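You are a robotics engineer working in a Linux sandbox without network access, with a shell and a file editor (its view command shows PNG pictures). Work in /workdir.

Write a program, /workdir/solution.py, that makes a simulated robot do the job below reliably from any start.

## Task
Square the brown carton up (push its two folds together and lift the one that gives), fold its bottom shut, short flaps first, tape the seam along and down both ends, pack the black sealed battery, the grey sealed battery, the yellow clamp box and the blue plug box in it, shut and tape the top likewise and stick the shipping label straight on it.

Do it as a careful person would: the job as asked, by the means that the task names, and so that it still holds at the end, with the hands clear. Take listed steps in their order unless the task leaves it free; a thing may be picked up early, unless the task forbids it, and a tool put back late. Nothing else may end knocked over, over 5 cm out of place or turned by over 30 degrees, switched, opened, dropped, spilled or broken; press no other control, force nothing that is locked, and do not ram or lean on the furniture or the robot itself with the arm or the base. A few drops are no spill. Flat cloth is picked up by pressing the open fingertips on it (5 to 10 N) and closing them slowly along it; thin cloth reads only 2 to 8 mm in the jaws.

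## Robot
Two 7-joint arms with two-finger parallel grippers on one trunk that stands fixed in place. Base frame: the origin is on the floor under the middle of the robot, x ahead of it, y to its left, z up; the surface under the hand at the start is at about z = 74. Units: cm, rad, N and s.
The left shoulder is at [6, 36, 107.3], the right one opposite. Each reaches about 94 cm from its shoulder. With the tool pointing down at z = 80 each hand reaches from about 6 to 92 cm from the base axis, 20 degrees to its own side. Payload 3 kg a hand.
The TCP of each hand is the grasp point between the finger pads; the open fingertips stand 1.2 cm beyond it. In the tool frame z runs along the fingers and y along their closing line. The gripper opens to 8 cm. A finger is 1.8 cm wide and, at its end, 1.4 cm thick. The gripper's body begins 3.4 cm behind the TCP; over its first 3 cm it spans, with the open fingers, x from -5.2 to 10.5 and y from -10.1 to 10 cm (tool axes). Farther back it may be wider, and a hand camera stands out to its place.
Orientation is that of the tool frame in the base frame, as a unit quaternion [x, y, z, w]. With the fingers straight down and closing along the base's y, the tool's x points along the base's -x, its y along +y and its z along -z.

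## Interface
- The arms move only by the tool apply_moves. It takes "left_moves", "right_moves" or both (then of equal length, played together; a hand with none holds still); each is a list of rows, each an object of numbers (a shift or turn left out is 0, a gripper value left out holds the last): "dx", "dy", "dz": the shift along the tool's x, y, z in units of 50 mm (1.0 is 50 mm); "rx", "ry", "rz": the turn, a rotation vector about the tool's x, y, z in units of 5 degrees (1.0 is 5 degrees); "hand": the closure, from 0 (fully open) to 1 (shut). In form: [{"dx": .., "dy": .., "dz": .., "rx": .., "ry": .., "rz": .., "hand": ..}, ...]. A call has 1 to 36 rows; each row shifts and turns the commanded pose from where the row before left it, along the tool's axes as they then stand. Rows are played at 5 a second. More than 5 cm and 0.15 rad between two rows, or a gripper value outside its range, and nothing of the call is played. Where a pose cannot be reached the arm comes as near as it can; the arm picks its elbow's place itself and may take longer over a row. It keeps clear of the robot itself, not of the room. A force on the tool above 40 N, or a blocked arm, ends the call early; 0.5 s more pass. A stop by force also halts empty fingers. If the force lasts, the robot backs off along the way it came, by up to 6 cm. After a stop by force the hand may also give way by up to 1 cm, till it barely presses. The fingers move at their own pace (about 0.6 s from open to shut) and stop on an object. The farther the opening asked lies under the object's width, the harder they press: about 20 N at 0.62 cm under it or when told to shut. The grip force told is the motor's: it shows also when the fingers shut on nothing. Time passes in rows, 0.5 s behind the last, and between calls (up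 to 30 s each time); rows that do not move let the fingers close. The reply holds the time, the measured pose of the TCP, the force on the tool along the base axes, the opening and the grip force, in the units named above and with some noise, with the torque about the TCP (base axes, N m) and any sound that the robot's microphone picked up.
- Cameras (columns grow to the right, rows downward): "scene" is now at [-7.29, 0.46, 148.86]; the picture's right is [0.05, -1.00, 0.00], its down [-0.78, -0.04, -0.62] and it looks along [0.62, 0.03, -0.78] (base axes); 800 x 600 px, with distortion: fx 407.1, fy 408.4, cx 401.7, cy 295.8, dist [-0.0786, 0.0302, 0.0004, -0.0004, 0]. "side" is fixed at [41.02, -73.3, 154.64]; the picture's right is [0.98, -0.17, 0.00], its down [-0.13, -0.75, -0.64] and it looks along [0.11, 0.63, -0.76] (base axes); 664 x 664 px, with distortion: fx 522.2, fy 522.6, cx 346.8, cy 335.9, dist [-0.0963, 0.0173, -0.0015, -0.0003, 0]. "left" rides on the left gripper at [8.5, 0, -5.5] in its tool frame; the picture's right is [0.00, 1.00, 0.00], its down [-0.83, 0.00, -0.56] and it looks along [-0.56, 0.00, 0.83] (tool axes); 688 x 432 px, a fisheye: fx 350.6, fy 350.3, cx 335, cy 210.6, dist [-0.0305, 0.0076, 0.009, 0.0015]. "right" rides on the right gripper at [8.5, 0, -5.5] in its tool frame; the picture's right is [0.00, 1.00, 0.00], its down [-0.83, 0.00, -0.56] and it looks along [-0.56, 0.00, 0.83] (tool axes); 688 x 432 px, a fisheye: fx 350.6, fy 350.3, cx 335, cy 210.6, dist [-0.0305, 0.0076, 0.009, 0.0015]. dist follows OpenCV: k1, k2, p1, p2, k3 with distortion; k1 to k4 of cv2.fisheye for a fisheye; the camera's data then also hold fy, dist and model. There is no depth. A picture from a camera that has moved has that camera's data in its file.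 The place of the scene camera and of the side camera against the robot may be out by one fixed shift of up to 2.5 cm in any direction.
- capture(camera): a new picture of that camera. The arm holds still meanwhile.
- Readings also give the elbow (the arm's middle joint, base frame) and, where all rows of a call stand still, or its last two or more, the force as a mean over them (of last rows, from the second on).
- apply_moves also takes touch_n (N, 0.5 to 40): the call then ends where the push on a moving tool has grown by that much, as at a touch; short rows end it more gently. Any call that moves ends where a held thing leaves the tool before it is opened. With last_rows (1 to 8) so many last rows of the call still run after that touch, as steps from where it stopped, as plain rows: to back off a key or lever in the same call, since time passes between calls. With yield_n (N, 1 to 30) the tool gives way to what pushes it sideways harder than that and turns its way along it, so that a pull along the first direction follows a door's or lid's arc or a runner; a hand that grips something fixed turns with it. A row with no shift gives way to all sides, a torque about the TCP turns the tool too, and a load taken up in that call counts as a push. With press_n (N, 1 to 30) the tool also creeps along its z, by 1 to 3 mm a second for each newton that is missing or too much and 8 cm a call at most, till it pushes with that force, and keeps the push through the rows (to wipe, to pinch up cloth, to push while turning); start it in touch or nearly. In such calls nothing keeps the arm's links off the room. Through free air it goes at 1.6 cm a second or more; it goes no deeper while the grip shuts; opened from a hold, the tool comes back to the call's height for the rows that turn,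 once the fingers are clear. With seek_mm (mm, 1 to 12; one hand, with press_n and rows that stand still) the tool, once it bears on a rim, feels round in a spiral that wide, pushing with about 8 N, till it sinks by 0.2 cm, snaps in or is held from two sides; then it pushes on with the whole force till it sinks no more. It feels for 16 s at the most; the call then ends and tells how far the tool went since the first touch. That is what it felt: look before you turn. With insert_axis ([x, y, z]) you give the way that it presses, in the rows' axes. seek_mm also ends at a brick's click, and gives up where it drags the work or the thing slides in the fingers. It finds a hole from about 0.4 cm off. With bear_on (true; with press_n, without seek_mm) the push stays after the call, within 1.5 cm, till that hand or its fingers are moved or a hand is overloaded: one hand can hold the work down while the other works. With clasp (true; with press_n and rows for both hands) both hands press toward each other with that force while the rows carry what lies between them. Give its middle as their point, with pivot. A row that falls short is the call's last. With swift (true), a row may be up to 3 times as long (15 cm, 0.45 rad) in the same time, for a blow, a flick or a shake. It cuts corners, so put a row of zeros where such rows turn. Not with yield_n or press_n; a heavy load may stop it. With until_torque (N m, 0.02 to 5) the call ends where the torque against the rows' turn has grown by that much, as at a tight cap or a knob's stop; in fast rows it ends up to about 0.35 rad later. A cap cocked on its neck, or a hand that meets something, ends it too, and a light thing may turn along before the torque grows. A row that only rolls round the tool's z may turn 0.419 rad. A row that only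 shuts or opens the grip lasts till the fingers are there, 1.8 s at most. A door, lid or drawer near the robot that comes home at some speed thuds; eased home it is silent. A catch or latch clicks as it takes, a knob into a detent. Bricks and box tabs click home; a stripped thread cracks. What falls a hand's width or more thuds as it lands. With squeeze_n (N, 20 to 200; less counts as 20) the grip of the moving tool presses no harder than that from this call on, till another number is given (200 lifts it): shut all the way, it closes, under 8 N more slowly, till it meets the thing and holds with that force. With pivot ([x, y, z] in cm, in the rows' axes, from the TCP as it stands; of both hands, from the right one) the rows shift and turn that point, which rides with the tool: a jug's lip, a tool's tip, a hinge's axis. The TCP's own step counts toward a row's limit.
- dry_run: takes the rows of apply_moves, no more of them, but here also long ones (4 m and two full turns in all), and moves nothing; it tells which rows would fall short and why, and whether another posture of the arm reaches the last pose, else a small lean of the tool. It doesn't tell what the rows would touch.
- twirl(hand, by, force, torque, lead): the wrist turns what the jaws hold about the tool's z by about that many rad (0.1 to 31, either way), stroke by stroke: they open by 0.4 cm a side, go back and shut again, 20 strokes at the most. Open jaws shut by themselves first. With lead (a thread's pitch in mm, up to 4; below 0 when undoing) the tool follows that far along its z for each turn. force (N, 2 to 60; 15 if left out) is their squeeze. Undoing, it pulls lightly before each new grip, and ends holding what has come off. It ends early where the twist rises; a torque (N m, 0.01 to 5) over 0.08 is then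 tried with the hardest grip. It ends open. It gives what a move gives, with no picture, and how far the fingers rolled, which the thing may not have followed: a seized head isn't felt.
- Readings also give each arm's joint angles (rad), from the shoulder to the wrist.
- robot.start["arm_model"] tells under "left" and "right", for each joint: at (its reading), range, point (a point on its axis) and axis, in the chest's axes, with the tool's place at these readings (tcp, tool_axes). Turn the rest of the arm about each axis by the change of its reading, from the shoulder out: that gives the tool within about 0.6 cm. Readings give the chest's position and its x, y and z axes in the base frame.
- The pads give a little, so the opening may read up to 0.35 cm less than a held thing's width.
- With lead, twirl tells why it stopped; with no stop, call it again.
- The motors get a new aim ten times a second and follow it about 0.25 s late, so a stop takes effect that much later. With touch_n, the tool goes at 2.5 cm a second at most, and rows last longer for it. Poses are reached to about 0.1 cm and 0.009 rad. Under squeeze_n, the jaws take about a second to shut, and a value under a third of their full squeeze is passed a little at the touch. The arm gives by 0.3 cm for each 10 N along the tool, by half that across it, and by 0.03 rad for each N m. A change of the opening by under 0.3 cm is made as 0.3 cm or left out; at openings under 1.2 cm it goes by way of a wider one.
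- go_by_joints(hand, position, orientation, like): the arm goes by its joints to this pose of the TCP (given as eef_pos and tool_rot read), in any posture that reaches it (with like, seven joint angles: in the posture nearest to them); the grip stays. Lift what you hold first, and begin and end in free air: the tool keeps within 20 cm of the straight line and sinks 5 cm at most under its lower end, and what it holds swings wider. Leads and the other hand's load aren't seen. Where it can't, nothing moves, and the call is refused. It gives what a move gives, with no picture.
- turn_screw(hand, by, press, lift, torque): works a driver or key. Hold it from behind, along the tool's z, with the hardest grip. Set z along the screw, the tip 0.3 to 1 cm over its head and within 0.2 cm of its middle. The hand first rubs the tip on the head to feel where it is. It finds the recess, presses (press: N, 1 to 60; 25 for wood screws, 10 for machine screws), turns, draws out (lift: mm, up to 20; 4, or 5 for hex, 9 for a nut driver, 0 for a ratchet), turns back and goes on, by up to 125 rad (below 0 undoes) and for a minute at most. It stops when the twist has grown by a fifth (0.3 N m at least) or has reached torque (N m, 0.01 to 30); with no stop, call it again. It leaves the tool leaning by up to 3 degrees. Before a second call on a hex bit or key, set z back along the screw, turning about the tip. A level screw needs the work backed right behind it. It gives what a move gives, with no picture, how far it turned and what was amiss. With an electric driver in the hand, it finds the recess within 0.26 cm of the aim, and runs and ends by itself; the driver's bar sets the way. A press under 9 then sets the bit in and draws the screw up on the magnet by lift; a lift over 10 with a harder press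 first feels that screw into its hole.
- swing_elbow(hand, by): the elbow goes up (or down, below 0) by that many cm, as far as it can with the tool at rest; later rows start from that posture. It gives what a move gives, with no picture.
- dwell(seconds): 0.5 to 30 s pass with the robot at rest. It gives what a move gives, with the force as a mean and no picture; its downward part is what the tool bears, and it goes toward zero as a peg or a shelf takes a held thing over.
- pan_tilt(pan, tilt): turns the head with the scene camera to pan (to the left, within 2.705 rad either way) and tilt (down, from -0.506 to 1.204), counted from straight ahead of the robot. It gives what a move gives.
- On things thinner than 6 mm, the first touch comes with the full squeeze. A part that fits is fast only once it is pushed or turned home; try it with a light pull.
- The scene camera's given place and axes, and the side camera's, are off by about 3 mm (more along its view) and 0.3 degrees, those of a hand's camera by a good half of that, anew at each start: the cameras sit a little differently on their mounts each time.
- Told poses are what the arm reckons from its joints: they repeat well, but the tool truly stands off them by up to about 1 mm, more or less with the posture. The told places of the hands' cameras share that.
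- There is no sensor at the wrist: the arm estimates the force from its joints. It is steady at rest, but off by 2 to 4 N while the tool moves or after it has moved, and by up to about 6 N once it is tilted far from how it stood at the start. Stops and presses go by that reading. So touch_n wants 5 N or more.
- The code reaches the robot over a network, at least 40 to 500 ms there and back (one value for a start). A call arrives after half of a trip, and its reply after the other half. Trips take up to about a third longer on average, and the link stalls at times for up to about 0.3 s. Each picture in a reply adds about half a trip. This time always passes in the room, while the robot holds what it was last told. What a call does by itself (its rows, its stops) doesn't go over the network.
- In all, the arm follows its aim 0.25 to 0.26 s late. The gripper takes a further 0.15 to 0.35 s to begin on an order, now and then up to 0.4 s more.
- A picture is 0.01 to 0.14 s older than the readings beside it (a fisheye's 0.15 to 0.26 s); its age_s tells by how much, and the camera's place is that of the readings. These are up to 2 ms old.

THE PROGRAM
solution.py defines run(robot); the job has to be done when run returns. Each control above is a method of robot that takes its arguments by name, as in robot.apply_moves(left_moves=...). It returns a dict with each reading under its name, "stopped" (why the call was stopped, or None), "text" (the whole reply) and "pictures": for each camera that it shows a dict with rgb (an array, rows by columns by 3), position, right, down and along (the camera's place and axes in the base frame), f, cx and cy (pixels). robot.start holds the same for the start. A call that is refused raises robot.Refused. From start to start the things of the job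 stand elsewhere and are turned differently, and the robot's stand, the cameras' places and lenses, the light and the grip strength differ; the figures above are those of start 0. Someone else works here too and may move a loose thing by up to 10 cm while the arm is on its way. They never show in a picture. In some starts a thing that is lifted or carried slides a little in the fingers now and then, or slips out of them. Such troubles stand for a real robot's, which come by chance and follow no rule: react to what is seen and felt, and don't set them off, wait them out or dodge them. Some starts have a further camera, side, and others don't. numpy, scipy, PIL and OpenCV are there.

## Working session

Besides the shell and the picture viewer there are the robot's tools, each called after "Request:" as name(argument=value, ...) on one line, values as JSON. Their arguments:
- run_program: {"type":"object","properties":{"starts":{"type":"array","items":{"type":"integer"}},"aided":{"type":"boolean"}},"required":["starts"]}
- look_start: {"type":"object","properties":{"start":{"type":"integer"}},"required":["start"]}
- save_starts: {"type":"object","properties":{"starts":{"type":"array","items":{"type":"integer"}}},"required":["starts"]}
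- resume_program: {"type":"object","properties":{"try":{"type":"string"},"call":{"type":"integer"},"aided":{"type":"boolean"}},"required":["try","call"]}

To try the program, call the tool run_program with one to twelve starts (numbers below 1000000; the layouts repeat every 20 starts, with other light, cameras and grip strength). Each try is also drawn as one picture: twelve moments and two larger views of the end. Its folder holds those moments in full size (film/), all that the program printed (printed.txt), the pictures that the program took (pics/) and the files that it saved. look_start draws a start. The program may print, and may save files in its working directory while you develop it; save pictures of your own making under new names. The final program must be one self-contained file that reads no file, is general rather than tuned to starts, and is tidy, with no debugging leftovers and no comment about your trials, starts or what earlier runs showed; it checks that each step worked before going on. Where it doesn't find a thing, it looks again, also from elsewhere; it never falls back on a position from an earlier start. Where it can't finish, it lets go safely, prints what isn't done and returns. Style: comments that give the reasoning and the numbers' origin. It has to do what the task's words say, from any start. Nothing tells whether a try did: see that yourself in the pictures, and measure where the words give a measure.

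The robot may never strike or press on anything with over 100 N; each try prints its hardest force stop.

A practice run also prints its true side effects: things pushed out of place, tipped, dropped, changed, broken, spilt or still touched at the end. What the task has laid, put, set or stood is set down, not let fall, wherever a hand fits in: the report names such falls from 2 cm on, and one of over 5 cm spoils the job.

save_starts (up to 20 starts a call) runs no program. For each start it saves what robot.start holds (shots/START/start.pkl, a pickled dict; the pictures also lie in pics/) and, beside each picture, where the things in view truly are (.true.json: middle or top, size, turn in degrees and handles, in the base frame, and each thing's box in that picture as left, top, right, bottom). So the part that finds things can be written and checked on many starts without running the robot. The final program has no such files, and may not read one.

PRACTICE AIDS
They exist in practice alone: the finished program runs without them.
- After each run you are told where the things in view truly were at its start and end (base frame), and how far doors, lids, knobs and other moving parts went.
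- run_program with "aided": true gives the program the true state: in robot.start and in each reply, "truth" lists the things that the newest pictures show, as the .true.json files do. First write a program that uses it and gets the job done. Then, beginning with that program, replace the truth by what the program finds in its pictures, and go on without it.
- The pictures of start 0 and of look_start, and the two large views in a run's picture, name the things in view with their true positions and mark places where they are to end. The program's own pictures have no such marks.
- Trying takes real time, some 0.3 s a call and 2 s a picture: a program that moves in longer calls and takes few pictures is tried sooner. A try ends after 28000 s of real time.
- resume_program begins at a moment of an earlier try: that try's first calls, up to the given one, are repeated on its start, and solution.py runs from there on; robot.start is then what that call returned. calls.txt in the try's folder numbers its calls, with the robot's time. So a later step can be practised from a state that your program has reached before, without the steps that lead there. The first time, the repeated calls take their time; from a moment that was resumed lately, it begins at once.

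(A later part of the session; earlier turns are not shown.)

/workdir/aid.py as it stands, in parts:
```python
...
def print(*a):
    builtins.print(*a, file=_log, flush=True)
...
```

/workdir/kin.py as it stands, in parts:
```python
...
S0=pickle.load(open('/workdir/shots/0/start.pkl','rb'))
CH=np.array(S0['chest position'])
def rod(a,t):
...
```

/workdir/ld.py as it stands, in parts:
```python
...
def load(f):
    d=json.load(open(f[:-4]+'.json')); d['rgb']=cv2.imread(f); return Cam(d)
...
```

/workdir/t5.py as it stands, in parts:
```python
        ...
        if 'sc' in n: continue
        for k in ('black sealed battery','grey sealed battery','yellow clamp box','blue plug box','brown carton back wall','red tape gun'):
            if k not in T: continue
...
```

View /workdir/v/a.png

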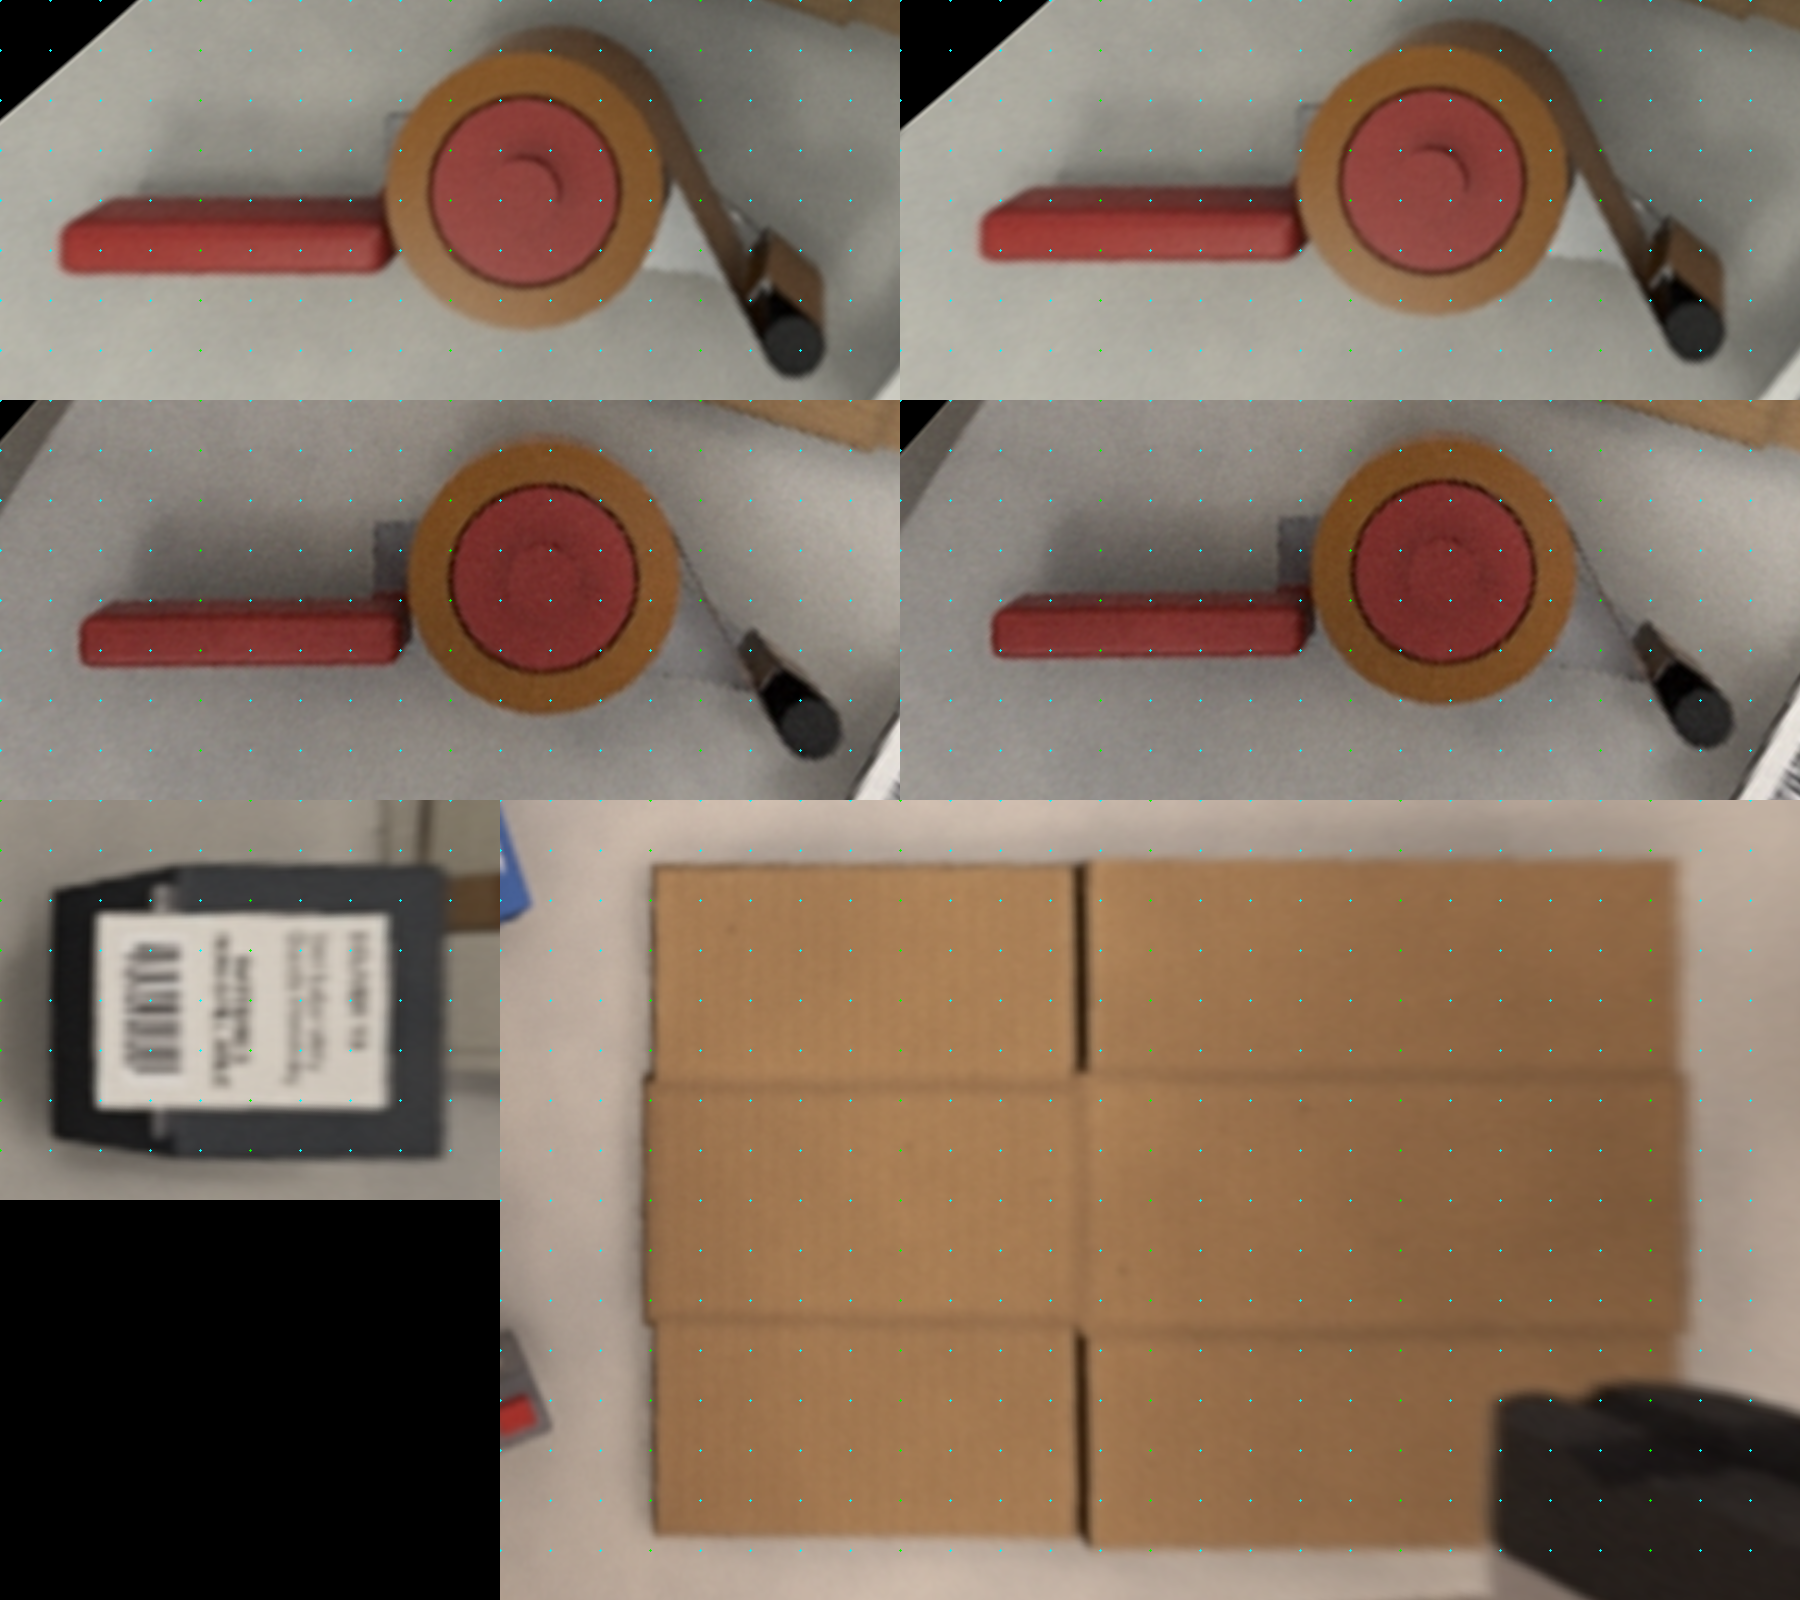

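```bash
cd /workdir; cat > p1_core.py <<'E'
"""Erects a flat carton, packs it, tapes it shut and labels it, with two arms.

Lengths are in cm, forces in N and angles in degrees unless said otherwise. A pose is a pair
(position, rotation matrix) of a hand's TCP in the base frame. The sizes of the carton, the
goods, the tape gun and the label are those of the things themselves; where they stand is taken
from pictures alone.
"""
import math

import cv2
import numpy as np
from scipy.spatial.transform import Rotation

X, Y, Z = np.eye(3)
HANDS = ('left', 'right')
SIDE = {'left': 1, 'right': -1}
TABLE = 74.0                        # height of the table's top
OPEN = 8.0                          # widest opening of the jaws


class Trouble(Exception):
    """A step did not come out as it should."""


# ------------------------------------------------------------------------------ geometry

def V(*values):
    return np.array(values, float)


def sin(deg):
    return math.sin(math.radians(deg))


def cos(deg):
    return math.cos(math.radians(deg))


def unit(v):
    return np.asarray(v, float) / np.linalg.norm(v)


def wrap(deg, period=360.0):
    return (deg + period / 2) % period - period / 2


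def heading(deg):
    return V(cos(deg), sin(deg), 0)


def bearing(v):
    return math.degrees(math.atan2(v[1], v[0]))


def rot(axis, deg):
    return Rotation.from_rotvec(unit(axis) * math.radians(deg)).as_matrix()


def angle_between(a, b):
    return math.degrees(Rotation.from_matrix(a.T @ b).magnitude())


def frame(z, x):
    """The axes whose z is `z` and whose x lies as near to `x` as it can."""
    z = unit(z)
    x = unit(x - z * (x @ z))
    return np.column_stack([x, np.cross(z, x), z])


def slant(toward, deg):
    """The direction that leaves the straight way down by `deg` toward a level direction."""
    return toward * sin(deg) - Z * cos(deg)


DOWN = frame(-Z, -X)
# The middle of the fingertips' end and its two corners, in the tool's axes.
TIP, TIP_FORE, TIP_AFT = V(0, 0, 1.2), V(0.9, 0, 1.2), V(-0.9, 0, 1.2)


def put(point, axes, part):
    """The pose that brings `part` of the hand to `point`."""
    return point - axes @ part, axes


def shifted(pose, by):
    return pose[0] + by, pose[1]


class Place:
    """A frame that stands on the table; calling it turns a pose in that frame into a base pose."""

    def __init__(self, x, y, yaw):
        self.x, self.y, self.yaw = x, y, yaw
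        self.origin, self.axes = V(x, y, TABLE), rot(Z, yaw)

    def __call__(self, point, axes, part=V(0, 0, 0)):
        return put(self.point(point), self.axes @ axes, part)

    def point(self, local):
        return self.origin + np.asarray(local, float) @ self.axes.T

    def local(self, point):
        return (np.asarray(point, float) - self.origin) @ self.axes

    def apart(self, other):
        return math.hypot(self.x - other.x, self.y - other.y)

    def __repr__(self):
        return '(%.1f, %.1f, %.1f deg)' % (self.x, self.y, self.yaw)


# ------------------------------------------------------------------------------ moving

class Arms:
    """Turns poses into the relative rows of apply_moves, and keeps the newest readings."""

    def __init__(self, robot):
        self.robot = robot
        self.now = dict(robot.start)
        self.aim = {hand: self.pose(hand) for hand in HANDS}
        self.asked = {hand: self.gap(hand) for hand in HANDS}
        self.heard = ''

    def pose(self, hand):
        return (V(*self.now[hand + '_eef_pos']),
                Rotation.from_quat(self.now[hand + '_tool_rot']).as_matrix())

    def force(self, hand):
        return V(*self.now[hand + '_force'])

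    def torque(self, hand):
        return V(*self.now[hand + '_wrist_torque'])

    def gap(self, hand):
        return self.now[hand + '_finger_gap']

    def take(self, reply):
        self.now.update(reply)
        self.heard += ' ' + str(reply.get('heard') or '')
        return reply

    def settle(self, *hands):
        """After a stop or a press the robot goes on from where the hand is, not from its aim."""
        for hand in hands:
            self.aim[hand] = self.pose(hand)

    @staticmethod
    def rows(start, path):
        (p, axes), rows = start, []
        for q, turned, gap in path:
            shift = axes.T @ (q - p) / 5.0
            turn = np.degrees(Rotation.from_matrix(axes.T @ turned).as_rotvec()) / 5.0
            row = dict(zip(('dx', 'dy', 'dz', 'rx', 'ry', 'rz'), map(float, [*shift, *turn])))
            if gap is not None:
                row['hand'] = float(np.clip(1 - gap / OPEN, 0, 1))
            rows.append(row)
            p, axes = q, turned
        return rows

    def paths(self, ways, step, turn, gap):
        """Cuts the ways into rows of at most `step` cm and `turn` degrees, the hands in time."""
        last = {hand: self.aim[hand] for hand in ways}
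        paths = {hand: [] for hand in ways}
        for k in range(max(map(len, ways.values()))):
            goals = {hand: way[min(k, len(way) - 1)] for hand, way in ways.items()}
            count = max(max(1, math.ceil(np.linalg.norm(goal[0] - last[hand][0]) / step),
                            math.ceil(angle_between(goal[1], last[hand][1]) / turn))
                        for hand, goal in goals.items())
            for hand, goal in goals.items():
                p, axes = last[hand]
                about = Rotation.from_matrix(axes.T @ goal[1]).as_rotvec()
                for part in np.arange(1, count + 1) / count:
                    paths[hand].append((p + (goal[0] - p) * part,
                                        axes @ Rotation.from_rotvec(about * part).as_matrix(),
                                        goal[2] if len(goal) > 2 else gap))
                last[hand] = goal[:2]
        return paths

    def go(self, left=None, right=None, step=4.5, turn=8.0, gap=None, may_stop=False, **options):
        """Moves one hand or both through poses (each may carry an opening as a third entry).

        Returns why it stopped early, if that is allowed or asked for with touch_n.
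        """
        ways = {hand: way if isinstance(way, list) else [way]
                for hand, way in zip(HANDS, (left, right)) if way is not None}
        paths = self.paths(ways, step, turn, gap)
        self.heard = ''
        for first in range(0, len(next(iter(paths.values()))), 36):
            parts = {hand: path[first:first + 36] for hand, path in paths.items()}
            moves = {hand + '_moves': self.rows(self.aim[hand], part) for hand, part in parts.items()}
            reply = self.take(self.robot.apply_moves(**moves, **options))
            for hand, part in parts.items():
                self.aim[hand] = part[-1][:2]
                if part[-1][2] is not None:
                    self.asked[hand] = part[-1][2]
            short = [key for key in reply if 'out of reach' in key]
            stopped = reply.get('stopped') or (short and '%s %s' % (short[0], reply[short[0]]))
            if stopped or 'press_n' in options:
                self.settle(*ways)
            if stopped:
                if may_stop or ('touch_n' in options and not short):
                    return stopped
                raise Trouble(stopped)
        return None

    def one(self, hand, way, **options):
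        return self.go(**{hand: way}, **options)

    def jaws(self, gap, *hands, **options):
        self.take(self.robot.apply_moves(**{hand + '_moves': [dict(hand=float(1 - gap / OPEN))]
                                            for hand in hands}, **options))
        self.asked.update({hand: gap for hand in hands})

    def bear(self, hand, newtons, rows=5):
        """Presses along the fingers and keeps the push while the other hand works."""
        self.one(hand, [self.aim[hand]] * rows, press_n=newtons, bear_on=True)

    def wait(self, seconds):
        self.take(self.robot.dwell(seconds=seconds))
E
cat > p2_vision.py <<'E'


# ------------------------------------------------------------------------------ pictures

CAMERA_AT = V(8.5, 0, -5.5)         # a hand's camera and its line of sight, in the tool's axes
CAMERA_ALONG = V(-0.5625, 0, 0.8268)


def look_pose(eye, target, back):
    """The pose from which a hand's camera at `eye` looks at `target`, the tool's x toward `back`."""
    axes = frame(target - eye, back) @ frame(CAMERA_ALONG, X).T
    return put(eye, axes, CAMERA_AT)


def ramp(value, zero, one):
    return np.clip((value - zero) / (one - zero), 0, 1)


def sample(image, uv):
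    uv = np.asarray(uv, np.float32)
    return cv2.remap(image, uv[..., 0], uv[..., 1], cv2.INTER_LINEAR)


class View:
    """A picture with its camera. Colours are logarithms of ratios to the table's light grey,
    which takes out the camera's exposure and colour cast."""

    def __init__(self, data, shift=V(0, 0, 0), hand=None):
        self.eye = V(*data['position']) + shift
        self.axes = np.array([data['right'], data['down'], data['along']], float)
        self.focal = V(data['f'], data.get('fy', data['f']))
        self.middle = V(data['cx'], data['cy'])
        self.fisheye = data.get('model') == 'fisheye'
        self.dist = V(*data.get('dist', [0] * 5))
        rgb = cv2.GaussianBlur(np.asarray(data['rgb'], np.float32), (0, 0), 0.8)
        self.size = rgb.shape[1::-1]
        grid = np.dstack(np.meshgrid(np.arange(1.5, self.size[0], 4), np.arange(1.5, self.size[1], 4)))
        rays = self.rays(grid).reshape(*grid.shape[:2], 3)
        seen = self.past_fingers(rays, *hand) if hand else np.ones(grid.shape[:2], bool)
        seen &= sample(rgb, grid).max(2) > 6            # a fisheye's corners are black
        self.seen = cv2.resize(seen.astype(np.float32), self.size)
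        log = np.log(rgb + 4)                           # the 4 keeps dark pixels from running wild
        log -= self.table_colour(sample(log, grid), rays, seen)
        self.rgb = np.exp(log)
        self.light = log.mean(2)
        self.red, self.yellow = log[..., 0] - log[..., 1], log[..., 1] - log[..., 2]
        self.maps = {}

    def project(self, points):
        c = (np.asarray(points, float) - self.eye) @ self.axes.T
        k = self.dist
        if self.fisheye:
            r = np.hypot(c[..., 0], c[..., 1]) + 1e-9
            t = np.minimum(np.arctan2(r, c[..., 2]), 1.5)
            xy = c[..., :2] * (t * (1 + k[0] * t**2 + k[1] * t**4 + k[2] * t**6 + k[3] * t**8) / r)[..., None]
        else:
            x, y = np.moveaxis(np.clip(c[..., :2] / np.maximum(c[..., 2:], 1e-3), -1.6, 1.6), -1, 0)
            r2 = x * x + y * y
            gain = 1 + k[0] * r2 + k[1] * r2**2 + k[4] * r2**3
            xy = np.stack([x * gain + 2 * k[2] * x * y + k[3] * (r2 + 2 * x * x),
                           y * gain + k[2] * (r2 + 2 * y * y) + 2 * k[3] * x * y], -1)
        return xy * self.focal + self.middle

    def rays(self, uv):
        lens = np.array([[self.focal[0], 0, self.middle[0]], [0, self.focal[1], self.middle[1]], [0, 0, 1]])
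        undo = cv2.fisheye.undistortPoints if self.fisheye else cv2.undistortPoints
        flat = undo(np.asarray(uv, float).reshape(-1, 1, 2), lens, self.dist).reshape(-1, 2)
        return np.c_[flat, np.ones(len(flat))] @ self.axes

    @staticmethod
    def past_fingers(rays, axes, gap):
        """Which rays miss the hand's own fingers, whose near faces lie at x = 0.9 (1.3 with a margin)."""
        d = rays @ axes
        far = (1.3 - CAMERA_AT[0]) / np.minimum(d[..., 0], -1e-6)
        y, z = far * d[..., 1], CAMERA_AT[2] + far * d[..., 2]
        return (z > 1.7) | ((z > -1.8) & (np.abs(y) < 0.75 * (gap / 2 - 0.5)))

    def table_colour(self, log, rays, seen):
        """The colour of the lighter half of the nearly grey pixels where the table should be."""
        spot = self.eye + rays * ((TABLE - self.eye[2]) / np.minimum(rays[..., 2:], -1e-6))
        grey = seen & (np.abs(np.diff(log, axis=2) + 0.04).max(2) < 0.14)
        there = grey & (np.abs(spot[..., 0] - 65) < 30) & (np.abs(spot[..., 1]) < 52)
        pixels = log[there if there.sum() > 200 else grey if grey.sum() > 50 else seen]
        return np.median(pixels[pixels.mean(1) >= np.median(pixels.mean(1))], axis=0)

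    def shade(self):
        """The table's own brightness, which falls off in soft shadows and toward the corners."""
        light, red, yellow = (cv2.resize(m, None, fx=0.125, fy=0.125, interpolation=cv2.INTER_AREA)
                              for m in (self.light, self.red, self.yellow))
        bare = (np.abs(red) < 0.05) & (np.abs(yellow) < 0.04) & (light > -0.6) & (light < 0.2)
        for _ in range(2):
            weight = bare.astype(np.float32) + 1e-4
            level = cv2.GaussianBlur(np.where(bare, light, 0) * weight, (0, 0), 4) / cv2.GaussianBlur(weight, (0, 0), 4)
            bare &= light > level - 0.08
        return cv2.resize(level, self.size)

    def colour(self, kind):
        """Two maps from 0 to 1: how much a pixel is of that colour, and one that drops at its edge.

        Against the table (red over green, green over blue) card reads (0.2, 0.3), tape
        (0.4, 0.6), the yellow box (0.2, 1.0), the blue one (-0.4, -0.6) and the gun (0.7, 0);
        in brightness the grey battery reads -0.3 to -0.8 and the black one -0.8 to -1.5.
        """
        if kind not in self.maps:
            red, yellow = self.red, self.yellow
            warm, off_brown = 0.55 * red + 0.83 * yellow, np.abs(0.83 * red - 0.55 * yellow)
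            grey = np.maximum(ramp(np.hypot(red, yellow + 0.06), 0.26, 0.16), ramp(red - yellow, 0.2, 0.4))
            edge = None
            if kind == 'brown':
                area = ramp(warm, 0.10, 0.26) * ramp(off_brown, 0.30, 0.18)
            elif kind == 'tape':
                area = ramp(warm, 0.50, 0.60) * ramp(off_brown, 0.30, 0.18)
            elif kind == 'yellow':
                area = ramp(yellow - red, 0.25, 0.55)
            elif kind == 'blue':
                area = ramp(-red - yellow, 0.2, 0.5)
            elif kind == 'red':
                area = ramp(red - yellow, 0.15, 0.42)
            elif kind == 'white':
                area = ramp(self.light, -0.9, -0.2) * ramp(np.abs(warm), 0.28, 0.12)
            else:
                dark = self.shade() - self.light
                if kind == 'black':
                    area, edge = grey * ramp(dark, 0.55, 0.85), grey * ramp(dark, 0, 0.75)
                else:
                    area, edge = grey * ramp(dark, 0.10, 0.24) * ramp(dark, 1.2, 0.9), grey * ramp(dark, 0, 0.4)
            self.maps[kind] = area.astype(np.float32), (area if edge is None else edge).astype(np.float32)
        return self.maps[kind]

    def share(self, kind, points):
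        """The part of these points that shows the colour; nan where they can't be seen."""
        uv = self.project(np.reshape(points, (1, -1, 3)))
        seen = sample(self.seen, uv) > 0.9
        return float(sample(self.colour(kind)[0], uv)[seen].mean()) if seen.mean() > 0.3 else math.nan


# ------------------------------------------------------------------------------ fitting shapes
# A shape is an array of flat four-sided faces. It is first slid over the coloured area of the
# pictures, then its outline is drawn onto their edges.

def face(corner, a, b):
    return [corner, corner + a, corner + a + b, corner + b]


def block(low, high):
    low, high = V(*low), V(*high)
    sides = np.diag(high - low)
    return np.array([face(start, sign * sides[k - 1], sign * sides[k - 2])
                     for k in range(3) for start, sign in ((low, 1), (high, -1))])


def disc(middle, radius):
    rim = [middle + radius * heading(a) for a in range(0, 360, 15)]
    return np.array([[rim[k], rim[k + 1], rim[-k - 2], rim[-k - 1]] for k in range(11)])


def overlap(views, kind, faces):
    """The area (cm2) that the shape covers in the right colour, less that in a wrong one."""
    t = np.arange(3)[:, None] / 3
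    rims = (faces[:, :, None] * (1 - t) + np.roll(faces, -1, 1)[:, :, None] * t).reshape(len(faces), -1, 3)
    total = 0.0
    for view in views:
        uv = view.project(rims)
        low = np.clip(uv.min((0, 1)), 0, view.size).astype(int)
        high = np.clip(uv.max((0, 1)) + 2, 0, view.size).astype(int)
        if (high - low).min() < 2:
            continue
        mask = np.zeros((high - low)[::-1], np.uint8)
        for rim in np.round((uv - low) * 8).astype(np.int32):
            cv2.fillPoly(mask, [rim], 1, shift=3)
        if ('vote', kind) not in view.maps:
            view.maps['vote', kind] = (2 * view.colour(kind)[0] - 1) * view.seen
        votes = view.maps['vote', kind][low[1]:high[1], low[0]:high[0]]
        pixel = np.linalg.norm(faces.mean((0, 1)) - view.eye) / view.focal[0]
        total += cv2.mean(votes, mask)[0] * cv2.countNonZero(mask) * pixel**2
    return total


def climb(worth, start, steps, halvings=3):
    """Pattern search for the greatest worth."""
    best, steps = V(*start), V(*steps)
    most = worth(best)
    for _ in range(halvings + 1):
        for _ in range(12):
            before = most
            for change in np.diag(steps)[steps > 0]:
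                for trial in (best + change, best - change):
                    value = worth(trial)
                    if value > most:
                        best, most = trial, value
                        break
            if most == before:
                break
        steps = steps / 2
    return best, most


def outline(view, faces, spacing=5.0):
    """Points on the shape's silhouette: face, corner, part of the edge, and outward normal in the picture."""
    ends = np.roll(faces, -1, 1)
    counts = np.clip(np.linalg.norm(view.project(ends) - view.project(faces), axis=2) / spacing, 1, 40).astype(int)
    which, corner = np.divmod(np.repeat(np.arange(counts.size), counts.ravel()), 4)
    part = np.concatenate([(np.arange(n) + 0.5) / n for n in counts.ravel()])[:, None]
    along = ends[which, corner] - faces[which, corner]
    points = faces[which, corner] + part * along
    sight = points - view.eye
    across = np.cross(along, sight)
    across *= (np.linalg.norm(sight, axis=1) / view.focal[0] / (np.linalg.norm(across, axis=1) + 1e-9))[:, None]
    fences = np.cross(faces - view.eye, ends - view.eye).reshape(-1, 3)

    def covered(rays):
        side = (rays @ fences.T).reshape(len(rays), -1, 4)
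        return ((side > 0).all(2) | (side < 0).all(2)).any(1)

    ahead, behind = covered(sight + 0.7 * across), covered(sight - 0.7 * across)
    uv = view.project(points)
    tangent = view.project(points + 0.01 * along) - uv
    normal = tangent[:, ::-1] * (1, -1) / (np.linalg.norm(tangent, axis=1, keepdims=True) + 1e-9)
    outward = view.project(points + across * np.where(behind, 1, -1)[:, None]) - uv
    normal *= np.sign((normal * outward).sum(1))[:, None]
    keep = (ahead != behind) & (sample(view.seen, uv[None])[0] > 0.99)
    return which[keep], corner[keep], part[keep], normal[keep]


def on_edges(faces, which, corner, part):
    return faces[which, corner] * (1 - part) + faces[which, (corner + 1) % 4] * part


def find_edges(view, kind, uv, normal, reach):
    """How far along each normal (px) the colour ends at a sharp edge; nan where it doesn't."""
    offsets = np.arange(-reach - 3, reach + 3.1, 0.5)
    line = uv[:, None] + normal[:, None] * offsets[:, None]
    rgb, inside = sample(view.rgb, line), sample(view.colour(kind)[1], line)
    sharp = np.linalg.norm(rgb[:, 7:-3] - rgb[:, 3:-7], axis=2) / (np.linalg.norm(rgb[:, 5:-5], axis=2) + 0.5)
    drop = inside[:, :-10] - inside[:, 10:]
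    offsets = offsets[5:-5]
    good = (drop > (0.15 if kind in ('grey', 'black') else 0.35)) & (sample(view.seen, line)[:, 5:-5] > 0.99)
    rows = np.arange(len(uv))
    best = (sharp * drop * good * np.exp(-(offsets / (1.5 * reach))**2))[:, 1:-1].argmax(1) + 1
    before, peak, after = (np.linalg.norm(rgb[rows, best + k + 7] - rgb[rows, best + k + 3], axis=1) for k in (-1, 0, 1))
    fine = np.clip((after - before) / np.maximum(4 * peak - 2 * before - 2 * after, 1e-6), -1.5, 1.5)
    return np.where(good[rows, best] & (sharp[rows, best] > 0.035), offsets[best] + 0.5 * fine, np.nan)


def refine(views, kind, shape, start, spread, reaches=(1.2, 0.8, 0.5, 0.35)):
    """Least squares on the outline. `spread` tells how far each number may be off its start.

    Returns the numbers, and the part of the outline that lies on an edge within 0.3 cm.
    """
    start, spread = V(*start), V(*spread)
    best, support = start.copy(), 0.0
    for reach in reaches:
        faces, marks = shape(best), []
        for view in views:
            *where, normal = outline(view, faces)
            if len(normal):
                pixel = np.linalg.norm(faces.mean((0, 1)) - view.eye) / view.focal[0]
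                uv = view.project(on_edges(faces, *where))
                found = find_edges(view, kind, uv, normal, int(np.clip(reach / pixel, 3, 30)))
                marks.append((view, where, normal, (uv * normal).sum(1) + found, pixel))
        if not marks:
            return start, 0.0

        def misses(numbers):
            moved = shape(numbers)
            return np.concatenate([((view.project(on_edges(moved, *where)) * normal).sum(1) - edge) * pixel
                                   for view, where, normal, edge, pixel in marks])

        miss = misses(best)
        hit = ~np.isnan(miss)
        slope = np.column_stack([(misses(best + 0.01 * change) - miss)[hit] * 100 for change in np.diag(spread)])
        step = np.zeros(len(best))
        for scale in (reach, reach / 2, reach / 3):
            # Neighbouring points share their errors, so each counts as if it were 0.4 cm off.
            weight = 1 / (1 + ((miss[hit] + slope @ step) / scale)**2)**2 / 0.4**2
            step = np.linalg.solve(slope.T @ (slope * weight[:, None]) + np.eye(len(best)),
                                   -slope.T @ (weight * miss[hit]) - (best - start) / spread)
        best = best + step * spread
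        support = float((np.abs(miss[hit] + slope @ step) < 0.3).sum() / max(len(miss), 12))
    return best, support


def standing(faces):
    """A rigid shape as a function of x, y and yaw."""
    return lambda numbers: Place(*numbers[:3]).point(faces)


def match(views, kind, faces, starts, steps=(1.6, 1.6, 16)):
    """The best place of a rigid shape near these starts, and how well it fits there (0 to 1)."""
    shape = standing(faces)
    rough = max((climb(lambda p: overlap(views, kind, shape(p)), start, steps, 2) for start in starts),
                key=lambda found: found[1])[0]
    numbers, support = refine(views, kind, shape, rough, (2, 2, 15))
    inner = faces.mean((0, 1)) + 0.7 * (faces - faces.mean((0, 1)))
    filled = [view.share(kind, Place(*numbers).point([inner, (inner + inner.mean(1, keepdims=True)) / 2] * 1))
              for view in views]
    filled = [value for value in filled if not math.isnan(value)]
    return Place(*numbers), support * min(1.0, np.mean(filled) / 0.7) if filled else 0.0


# A plan of the table in cells of 0.5 cm: rows along x, columns along y.
PLAN_X, PLAN_Y = np.arange(10, 125, 0.5), np.arange(-100, 100, 0.5)
PLAN = np.dstack(np.meshgrid(PLAN_X, PLAN_Y, indexing='ij'))


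def plan_of(view, image, height):
    return sample(image * view.seen, view.project(np.dstack([PLAN, np.full(PLAN.shape[:2], TABLE + height)])))


def spots(view, kind, height, blur, within, count):
    """The places on the plan where the colour is densest."""
    dense = cv2.GaussianBlur(plan_of(view, view.colour(kind)[0], height) * within, (0, 0), 2 * blur)
    found = []
    while len(found) < count and dense.max() > 0.2:
        spot = PLAN[np.unravel_index(dense.argmax(), dense.shape)]
        found.append(spot)
        dense[np.linalg.norm(PLAN - spot, axis=2) < 4 * blur] = 0
    return found


# ------------------------------------------------------------------------------ the things

# Colour, length, width and height of the goods.
GOODS = {'yellow clamp box': ('yellow', 8.5, 5.0, 4.0), 'blue plug box': ('blue', 8.0, 4.5, 4.5),
         'black sealed battery': ('black', 9.7, 4.3, 5.8), 'grey sealed battery': ('grey', 9.7, 2.5, 5.8)}

# The carton: half its length and width to the middle of the board, the board and a flap's width.
LONG, SHORT, BOARD, FLAP = 12.17, 8.68, 0.35, 8.6
# The height of the short flaps' creases when it stands on its open top flaps, and on its shut bottom.
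ON_FLAPS, ON_BOTTOM = 18.3, 9.95
# Flat or as a tube its frame lies in the middle of the long wall that is on the table, with x
# toward the fold that has to be lifted. The upper layer's slots lie one short wall from the other fold.
FLAT = block((-12.05, -13.6, 0), (29.15, 13.6, 0.9))
SLOT = 2 * SHORT - LONG

# The tape gun lies on its side: the red handle and the red hub of the roll.
GUN = np.concatenate([block((-15.2, -2.9, 1.4), (-2.2, -0.76, 4.4)), disc(V(3.73, 0.97, 5.6), 3.55)])
# The label lies on its feeder, x pointing away from its free end.
LABEL_HIGH = 7.5
LABEL = np.array([face(V(-5.7, -3.8, 0), 11.4 * X, 7.6 * Y)])
FEEDER = block((-3.0, -5.9, 0), (8.3, 5.9, LABEL_HIGH))


def tube(numbers):
    """The carton lying with open ends: x, y, yaw and the angle of its short walls."""
    rise = 2 * (SHORT + BOARD / 2) * V(cos(numbers[3]), 0, sin(numbers[3]))
    near, along, deep = V(-LONG - BOARD / 2, -13.55, 0), (2 * LONG + BOARD) * X, 27.1 * Y
    return Place(*numbers[:3]).point([face(near, along, deep), face(near + rise, along, deep),
                                      face(near, rise, deep), face(near + along, rise, deep)])


def carton(numbers, crease):
    """The standing carton: x, y, yaw, its skew, and how far the flaps at +y, -y, +x and -x are folded in."""
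    a, b = LONG + BOARD / 2, SHORT + BOARD / 2
    faces = [face(V(-a, -b, 0), 2 * a * X, 2 * b * Y)]
    for (out, along, far, half, high), fold in zip(((Y, X, b, a, crease + BOARD), (-Y, X, b, a, crease + BOARD),
                                                    (X, Y, a, b, crease), (-X, Y, a, b, crease)), numbers[4:]):
        faces.append(face(far * out - half * along, 2 * half * along, high * Z))
        half -= 0.4
        faces.append(face((far - 0.1) * out - half * along + high * Z, 2 * half * along,
                          FLAP * (Z * cos(fold) - out * sin(fold))))
    faces = np.array(faces)
    faces[..., 0] += faces[..., 1] * sin(numbers[3])
    return Place(*numbers[:3]).point(faces)


class Item:
    """One of the goods as it lies: `size` is along its place's x, along its y, and upward."""

    def __init__(self, name, place, size):
        self.name, self.place, self.size = name, place, size

    def faces(self):
        return self.place.point(item_faces(self.size))


def item_faces(size):
    return block((-size[0] / 2, -size[1] / 2, 0), (size[0] / 2, size[1] / 2, size[2]))


def see_item(views, name, starts):
    """Tries the three faces it may lie on; the one it is meant to stand on wins a near tie."""
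    kind, long, wide, high = GOODS[name]
    best, best_fit = None, 0.0
    for size, doubt in (((long, wide, high), 0), ((long, high, wide), 0.08), ((max(wide, high), min(wide, high), long), 0.12)):
        place, fit = match(views, kind, item_faces(size), starts)
        if fit - doubt > best_fit:
            best, best_fit = Item(name, place, size), fit - doubt
        if best_fit > 0.9:
            break
    return best, best_fit


def search_item(view, name, within):
    found = [see_item([view], name, [(*spot, yaw) for yaw in (0, 60, 120)])
             for spot in spots(view, GOODS[name][0], 2.5, 1.5, within, 3)]
    return max(found + [(None, 0.0)], key=lambda pair: pair[1])


def search_flat(view, within):
    """The flat carton, turned the way its dark slots tell."""
    middle = FLAT.mean((0, 1))
    spot = spots(view, 'brown', 0.9, 7, within, 1)
    if not spot:
        return None, 0.0
    place, fit = match([view], 'brown', FLAT - middle * X, [(*spot[0], yaw) for yaw in (0, 60, 120)], (3, 3, 16))
    ways = [Place(*(place.origin - middle[0] * heading(yaw))[:2], wrap(yaw)) for yaw in (place.yaw, place.yaw + 180)]

    def slot_depth(way):
        lines = [[(SLOT + du, v, 1.3) for v in (-12, -10, -8, -6, 6, 8, 10, 12)] for du in np.arange(-2, 2.1, 0.2)]
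        light = sample(view.light, view.project(way.point(lines))).mean(1)
        return np.median(light) - light.min()

    return max(ways, key=slot_depth), fit


def search_gun(view, within):
    found = [match([view], 'red', GUN, [(*(spot - (rot(Z, yaw) @ V(3.73, 0.97, 0))[:2]), yaw) for yaw in range(0, 360, 30)])
             for spot in spots(view, 'red', 5.6, 2, within, 2)]
    return max(found + [(None, 0.0)], key=lambda pair: pair[1])


def see_label(views, starts):
    """The label on its feeder: a white patch in a dark block."""
    def worth(numbers):
        place = Place(*numbers)
        return overlap(views, 'black', place.point(FEEDER)) - 2 * overlap(views, 'black', place.point(LABEL + LABEL_HIGH * Z))

    rough = max((climb(worth, start, (2, 2, 12)) for start in starts), key=lambda found: found[1])[0]
    numbers, support = refine(views, 'white', standing(LABEL + LABEL_HIGH * Z), rough, (2, 2, 15))
    return Place(*numbers), support


def search_label(view, within):
    found = [see_label([view], [(spot[0] + dx, spot[1], yaw) for dx in (-3, 2) for yaw in (-25, 0, 25)])
             for spot in spots(view, 'black', 5, 4, within, 3)]
    return max(found + [(None, 0.0)], key=lambda pair: pair[1])


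def table_top(view):
    """The bare table on the plan, and the rectangle (front, back, right, left) that it spans."""
    smooth = [cv2.GaussianBlur(m, (0, 0), 1.5) for m in (view.red, view.yellow)]
    light = view.light - view.shade()
    bare = (np.abs(smooth[0]) < 0.05) & (np.abs(smooth[1]) < 0.028) & (np.abs(light) < 0.13)
    bare = (plan_of(view, bare.astype(np.float32), 0) > 0.5).astype(np.uint8)
    count, labels, stats, _ = cv2.connectedComponentsWithStats(cv2.morphologyEx(bare, cv2.MORPH_OPEN, np.ones((4, 4))))
    if count < 2:
        raise Trouble('I can not make out the table')
    bare = labels == 1 + stats[1:, cv2.CC_STAT_AREA].argmax()
    rows, columns = bare[:, bare.sum(0) > 40], bare[bare.sum(1) > 60]
    return bare, (PLAN_X[int(np.percentile(rows.argmax(0), 25))], PLAN_X[-1 - int(np.percentile(rows[::-1].argmax(0), 25))],
                  PLAN_Y[int(np.percentile(columns.argmax(1), 25))], PLAN_Y[-1 - int(np.percentile(columns[:, ::-1].argmax(1), 25))])


def on_table(edges, margin=0.0):
    front, back, right, left = edges
    return ((PLAN[..., 0] > front + margin) & (PLAN[..., 0] < back - margin)
            & (PLAN[..., 1] > right + margin) & (PLAN[..., 1] < left - margin))


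def hidden_by(view, faces, margin):
    """The cells of the plan that this shape hides from the view."""
    points = faces.reshape(-1, 3)
    shadow = view.eye + (points - view.eye) * ((TABLE - view.eye[2]) / (points[:, 2:] - view.eye[2]))
    return footprint(shadow, margin)


def footprint(points, margin=0.0):
    """The cells of the plan within `margin` of the points' convex hull."""
    cells = (np.reshape(points, (-1, 3))[:, 1::-1] - (PLAN_Y[0], PLAN_X[0])) * 2
    mask = np.ones(PLAN.shape[:2], np.uint8)
    cv2.fillConvexPoly(mask, cv2.convexHull(np.round(cells).astype(np.int32)), 0)
    return cv2.distanceTransform(mask, cv2.DIST_L2, 5) <= 2 * margin


def see_leaflet(bare, edges, known):
    """The foot of the instruction card, which stands at the back and hides the table's far edge."""
    other = cv2.morphologyEx((on_table(edges, 2) & ~bare & ~known).astype(np.uint8), cv2.MORPH_OPEN, np.ones((5, 5)))
    count, labels, stats, _ = cv2.connectedComponentsWithStats(other)
    pieces = [k for k in range(1, count) if PLAN[labels == k][:, 0].max() > edges[1] - 5
              and np.abs(PLAN[labels == k][:, 1]).min() < 30 and stats[k, cv2.CC_STAT_AREA] > 600]
    if not pieces:
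        return None
    piece = labels == max(pieces, key=lambda k: stats[k, cv2.CC_STAT_AREA])
    y, x = PLAN_Y[piece.any(0)], PLAN_X[piece.argmax(0)[piece.any(0)]]
    lines = [(slope, start) for slope in np.arange(-0.4, 0.41, 0.02) for start in np.percentile(x - slope * y, (10, 20, 30, 40))]
    slope, start = max(lines, key=lambda line: (np.abs(x - line[0] * y - line[1]) < 0.7).sum())
    foot = y[np.abs(x - slope * y - start) < 2.5]
    middle = (foot.min() + foot.max()) / 2
    return Place(start + slope * middle, middle, -math.degrees(math.atan(slope)))
E
cat > vt.py <<'E'
exec(open('p1_core.py').read()+open('p2_vision.py').read())
import json,glob,time,sys
def pic(f):
    d=json.load(open(f[:-4]+'.json')); d['rgb']=cv2.imread(f)[...,::-1].copy(); return d
def hv(f,gap=8):
    d=pic(f); A=np.array([d['right'],d['down'],d['along']]).T@np.array([[0,1,0],[-.8268,0,-.5625],[-.5625,0,.8268]]); return View(d,hand=(A,gap))
def truth(run):
    o={}
    for k,v in json.load(open(run+'/truth.json')).items():
        for t in v or []: o[t['name']]=t
    return o
def draw(view,shapes,k=1):
    im=np.clip(view.rgb*170,0,255).astype(np.uint8)[...,::-1].copy(); im[view.seen<.99]//=2
    if k!=1: im=cv2.resize(im,None,fx=k,fy=k,interpolation=cv2.INTER_CUBIC)
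    for f in shapes:
        *w,n=outline(view,f,2.5)
        for u in view.project(on_edges(f,*w)): cv2.circle(im,tuple(np.round((u+.5)*k-.5).astype(int).tolist()),0,(0,255,0),-1)
    return im
def err(p,t,off=0,per=360): return '%5.1f %5.1f %4.0f'%(p.x-t['centre'][0],p.y-t['centre'][1],wrap(p.yaw-t['yaw']-off,per))
RUNS=sorted(glob.glob('runs/050_*'),key=lambda s:int(s.split('start')[1]))
E
cat > t8.py <<'E'
from vt import *
ims=[]
for run in RUNS:
    T=truth(run); t0=time.time(); d=pic(run+'/pics/003_scene.png'); s=View(d); H=[hv(run+'/pics/%s.png'%n) for n in ('009_left','010_right')]
    bare,edges=table_top(s); flat,fit=search_flat(s,on_table(edges,-8))
    f2,fit2=match(H,'brown',FLAT,[(flat.x,flat.y,flat.yaw)])
    F=f2.point(FLAT); sh,sup=refine([s],'brown',lambda p:F-p,(f2.x-flat.x,f2.y-flat.y,0),(3,3,3),(3,2,1,.6,.4)); s.eye=s.eye+sh
    bare,edges=table_top(s); W=on_table(edges,1)
    print(run[9:],'edges',edges,'flat %.2f %.2f'%(fit,fit2),err(f2,T['brown carton']) if 'brown carton' in T else f2,'shift',np.round(sh,1),'%.2f'%sup)
    g,gf=search_gun(s,W); l,lf=search_label(s,W); shapes=[F,g.point(GUN),l.point(LABEL+7.5*Z)]
    known=hidden_by(s,l.point(FEEDER),1.5)|hidden_by(s,g.point(block((-15.4,-6.3,0),(15.4,6.3,5.8))),1)|hidden_by(s,F,1)
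    o='   gun %.2f %s label %.2f %s'%(gf,err(g,T['red tape gun']) if 'red tape gun' in T else g,lf,err(l,T['shipping label'],90)); W2=W&~hidden_by(s,l.point(FEEDER),1)&~hidden_by(s,g.point(block((-15.4,-6.3,0),(15.4,6.3,5.8))),0)
    o2='   '
    for n in GOODS:
        it,q=search_item(s,n,W2); o2+='%s %.2f %s%s | '%(n[:4],q,err(it.place,T[n],0,180),'' if it.size==GOODS[n][1:] else ' LYING'); shapes.append(it.faces()); known|=hidden_by(s,it.faces(),1.5)
    lf=see_leaflet(bare,edges,known)
    print(o,'leaf',err(lf,T['carton leaflet'],90) if 'carton leaflet' in T else lf,'%.1fs'%(time.time()-t0)); print(o2)
    ims.append(draw(s,shapes)[100:420,100:750])
cv2.imwrite('v/a.png',np.vstack([np.hstack(ims[k:k+3]) for k in range(0,12,3)]))
E
python3 t8.py
```

```text
start0 edges (np.float64(31.5), np.float64(108.5), np.float64(-44.0), np.float64(55.5)) flat 0.80 0.86   0.1  -0.1    0 shift [-0.9  1.3  0.7] 0.71
   gun 0.00  70.4  53.9  -97 label 1.00  -0.1  -0.5   -0 leaf (84.6, -17.8, -1.1 deg) 3.3s
   yell 1.00   0.2   0.6   -1 | blue 1.00   0.2   0.0   -2 | blac 0.86  -0.2   0.3   -3 | grey 0.62  -0.4   0.1   -0 | 
start1 edges (np.float64(22.0), np.float64(115.5), np.float64(-69.0), np.float64(69.0)) flat 0.73 0.81   0.1  -0.1    0 shift [ 1.4 -0.8  0.2] 0.79Traceback (most recent call last):
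  File "/workdir/t8.py", line 15, in <module>
    it,q=search_item(s,n,W2); o2+='%s %.2f %s%s | '%(n[:4],q,err(it.place,T[n],0,180),'' if it.size==GOODS[n][1:] else ' LYING'); shapes.append(it.faces()); known|=hidden_by(s,it.faces(),1.5)
                                                                 ^^^^^^^^
AttributeError: 'NoneType' object has no attribute 'place'
```

```bash
cd /workdir; cat > t9.py <<'E'
from vt import *
ims=[]
for run in RUNS:
    s=View(pic(run+'/pics/003_scene.png')); bare,edges=table_top(s)
    o=np.dstack([plan_of(s,s.rgb[...,k].copy(),0) for k in (2,1,0)])*150; o[bare,1]+=60; o[on_table(edges)&~on_table(edges,.6)]=(0,0,255)
    ims.append(o.clip(0,255).astype(np.uint8)[::-1,::-1])
cv2.imwrite('v/a.png',np.vstack([np.hstack(ims[k:k+4]) for k in range(0,12,4)]))
E
python3 t9.py
```

```text
(no output)
```

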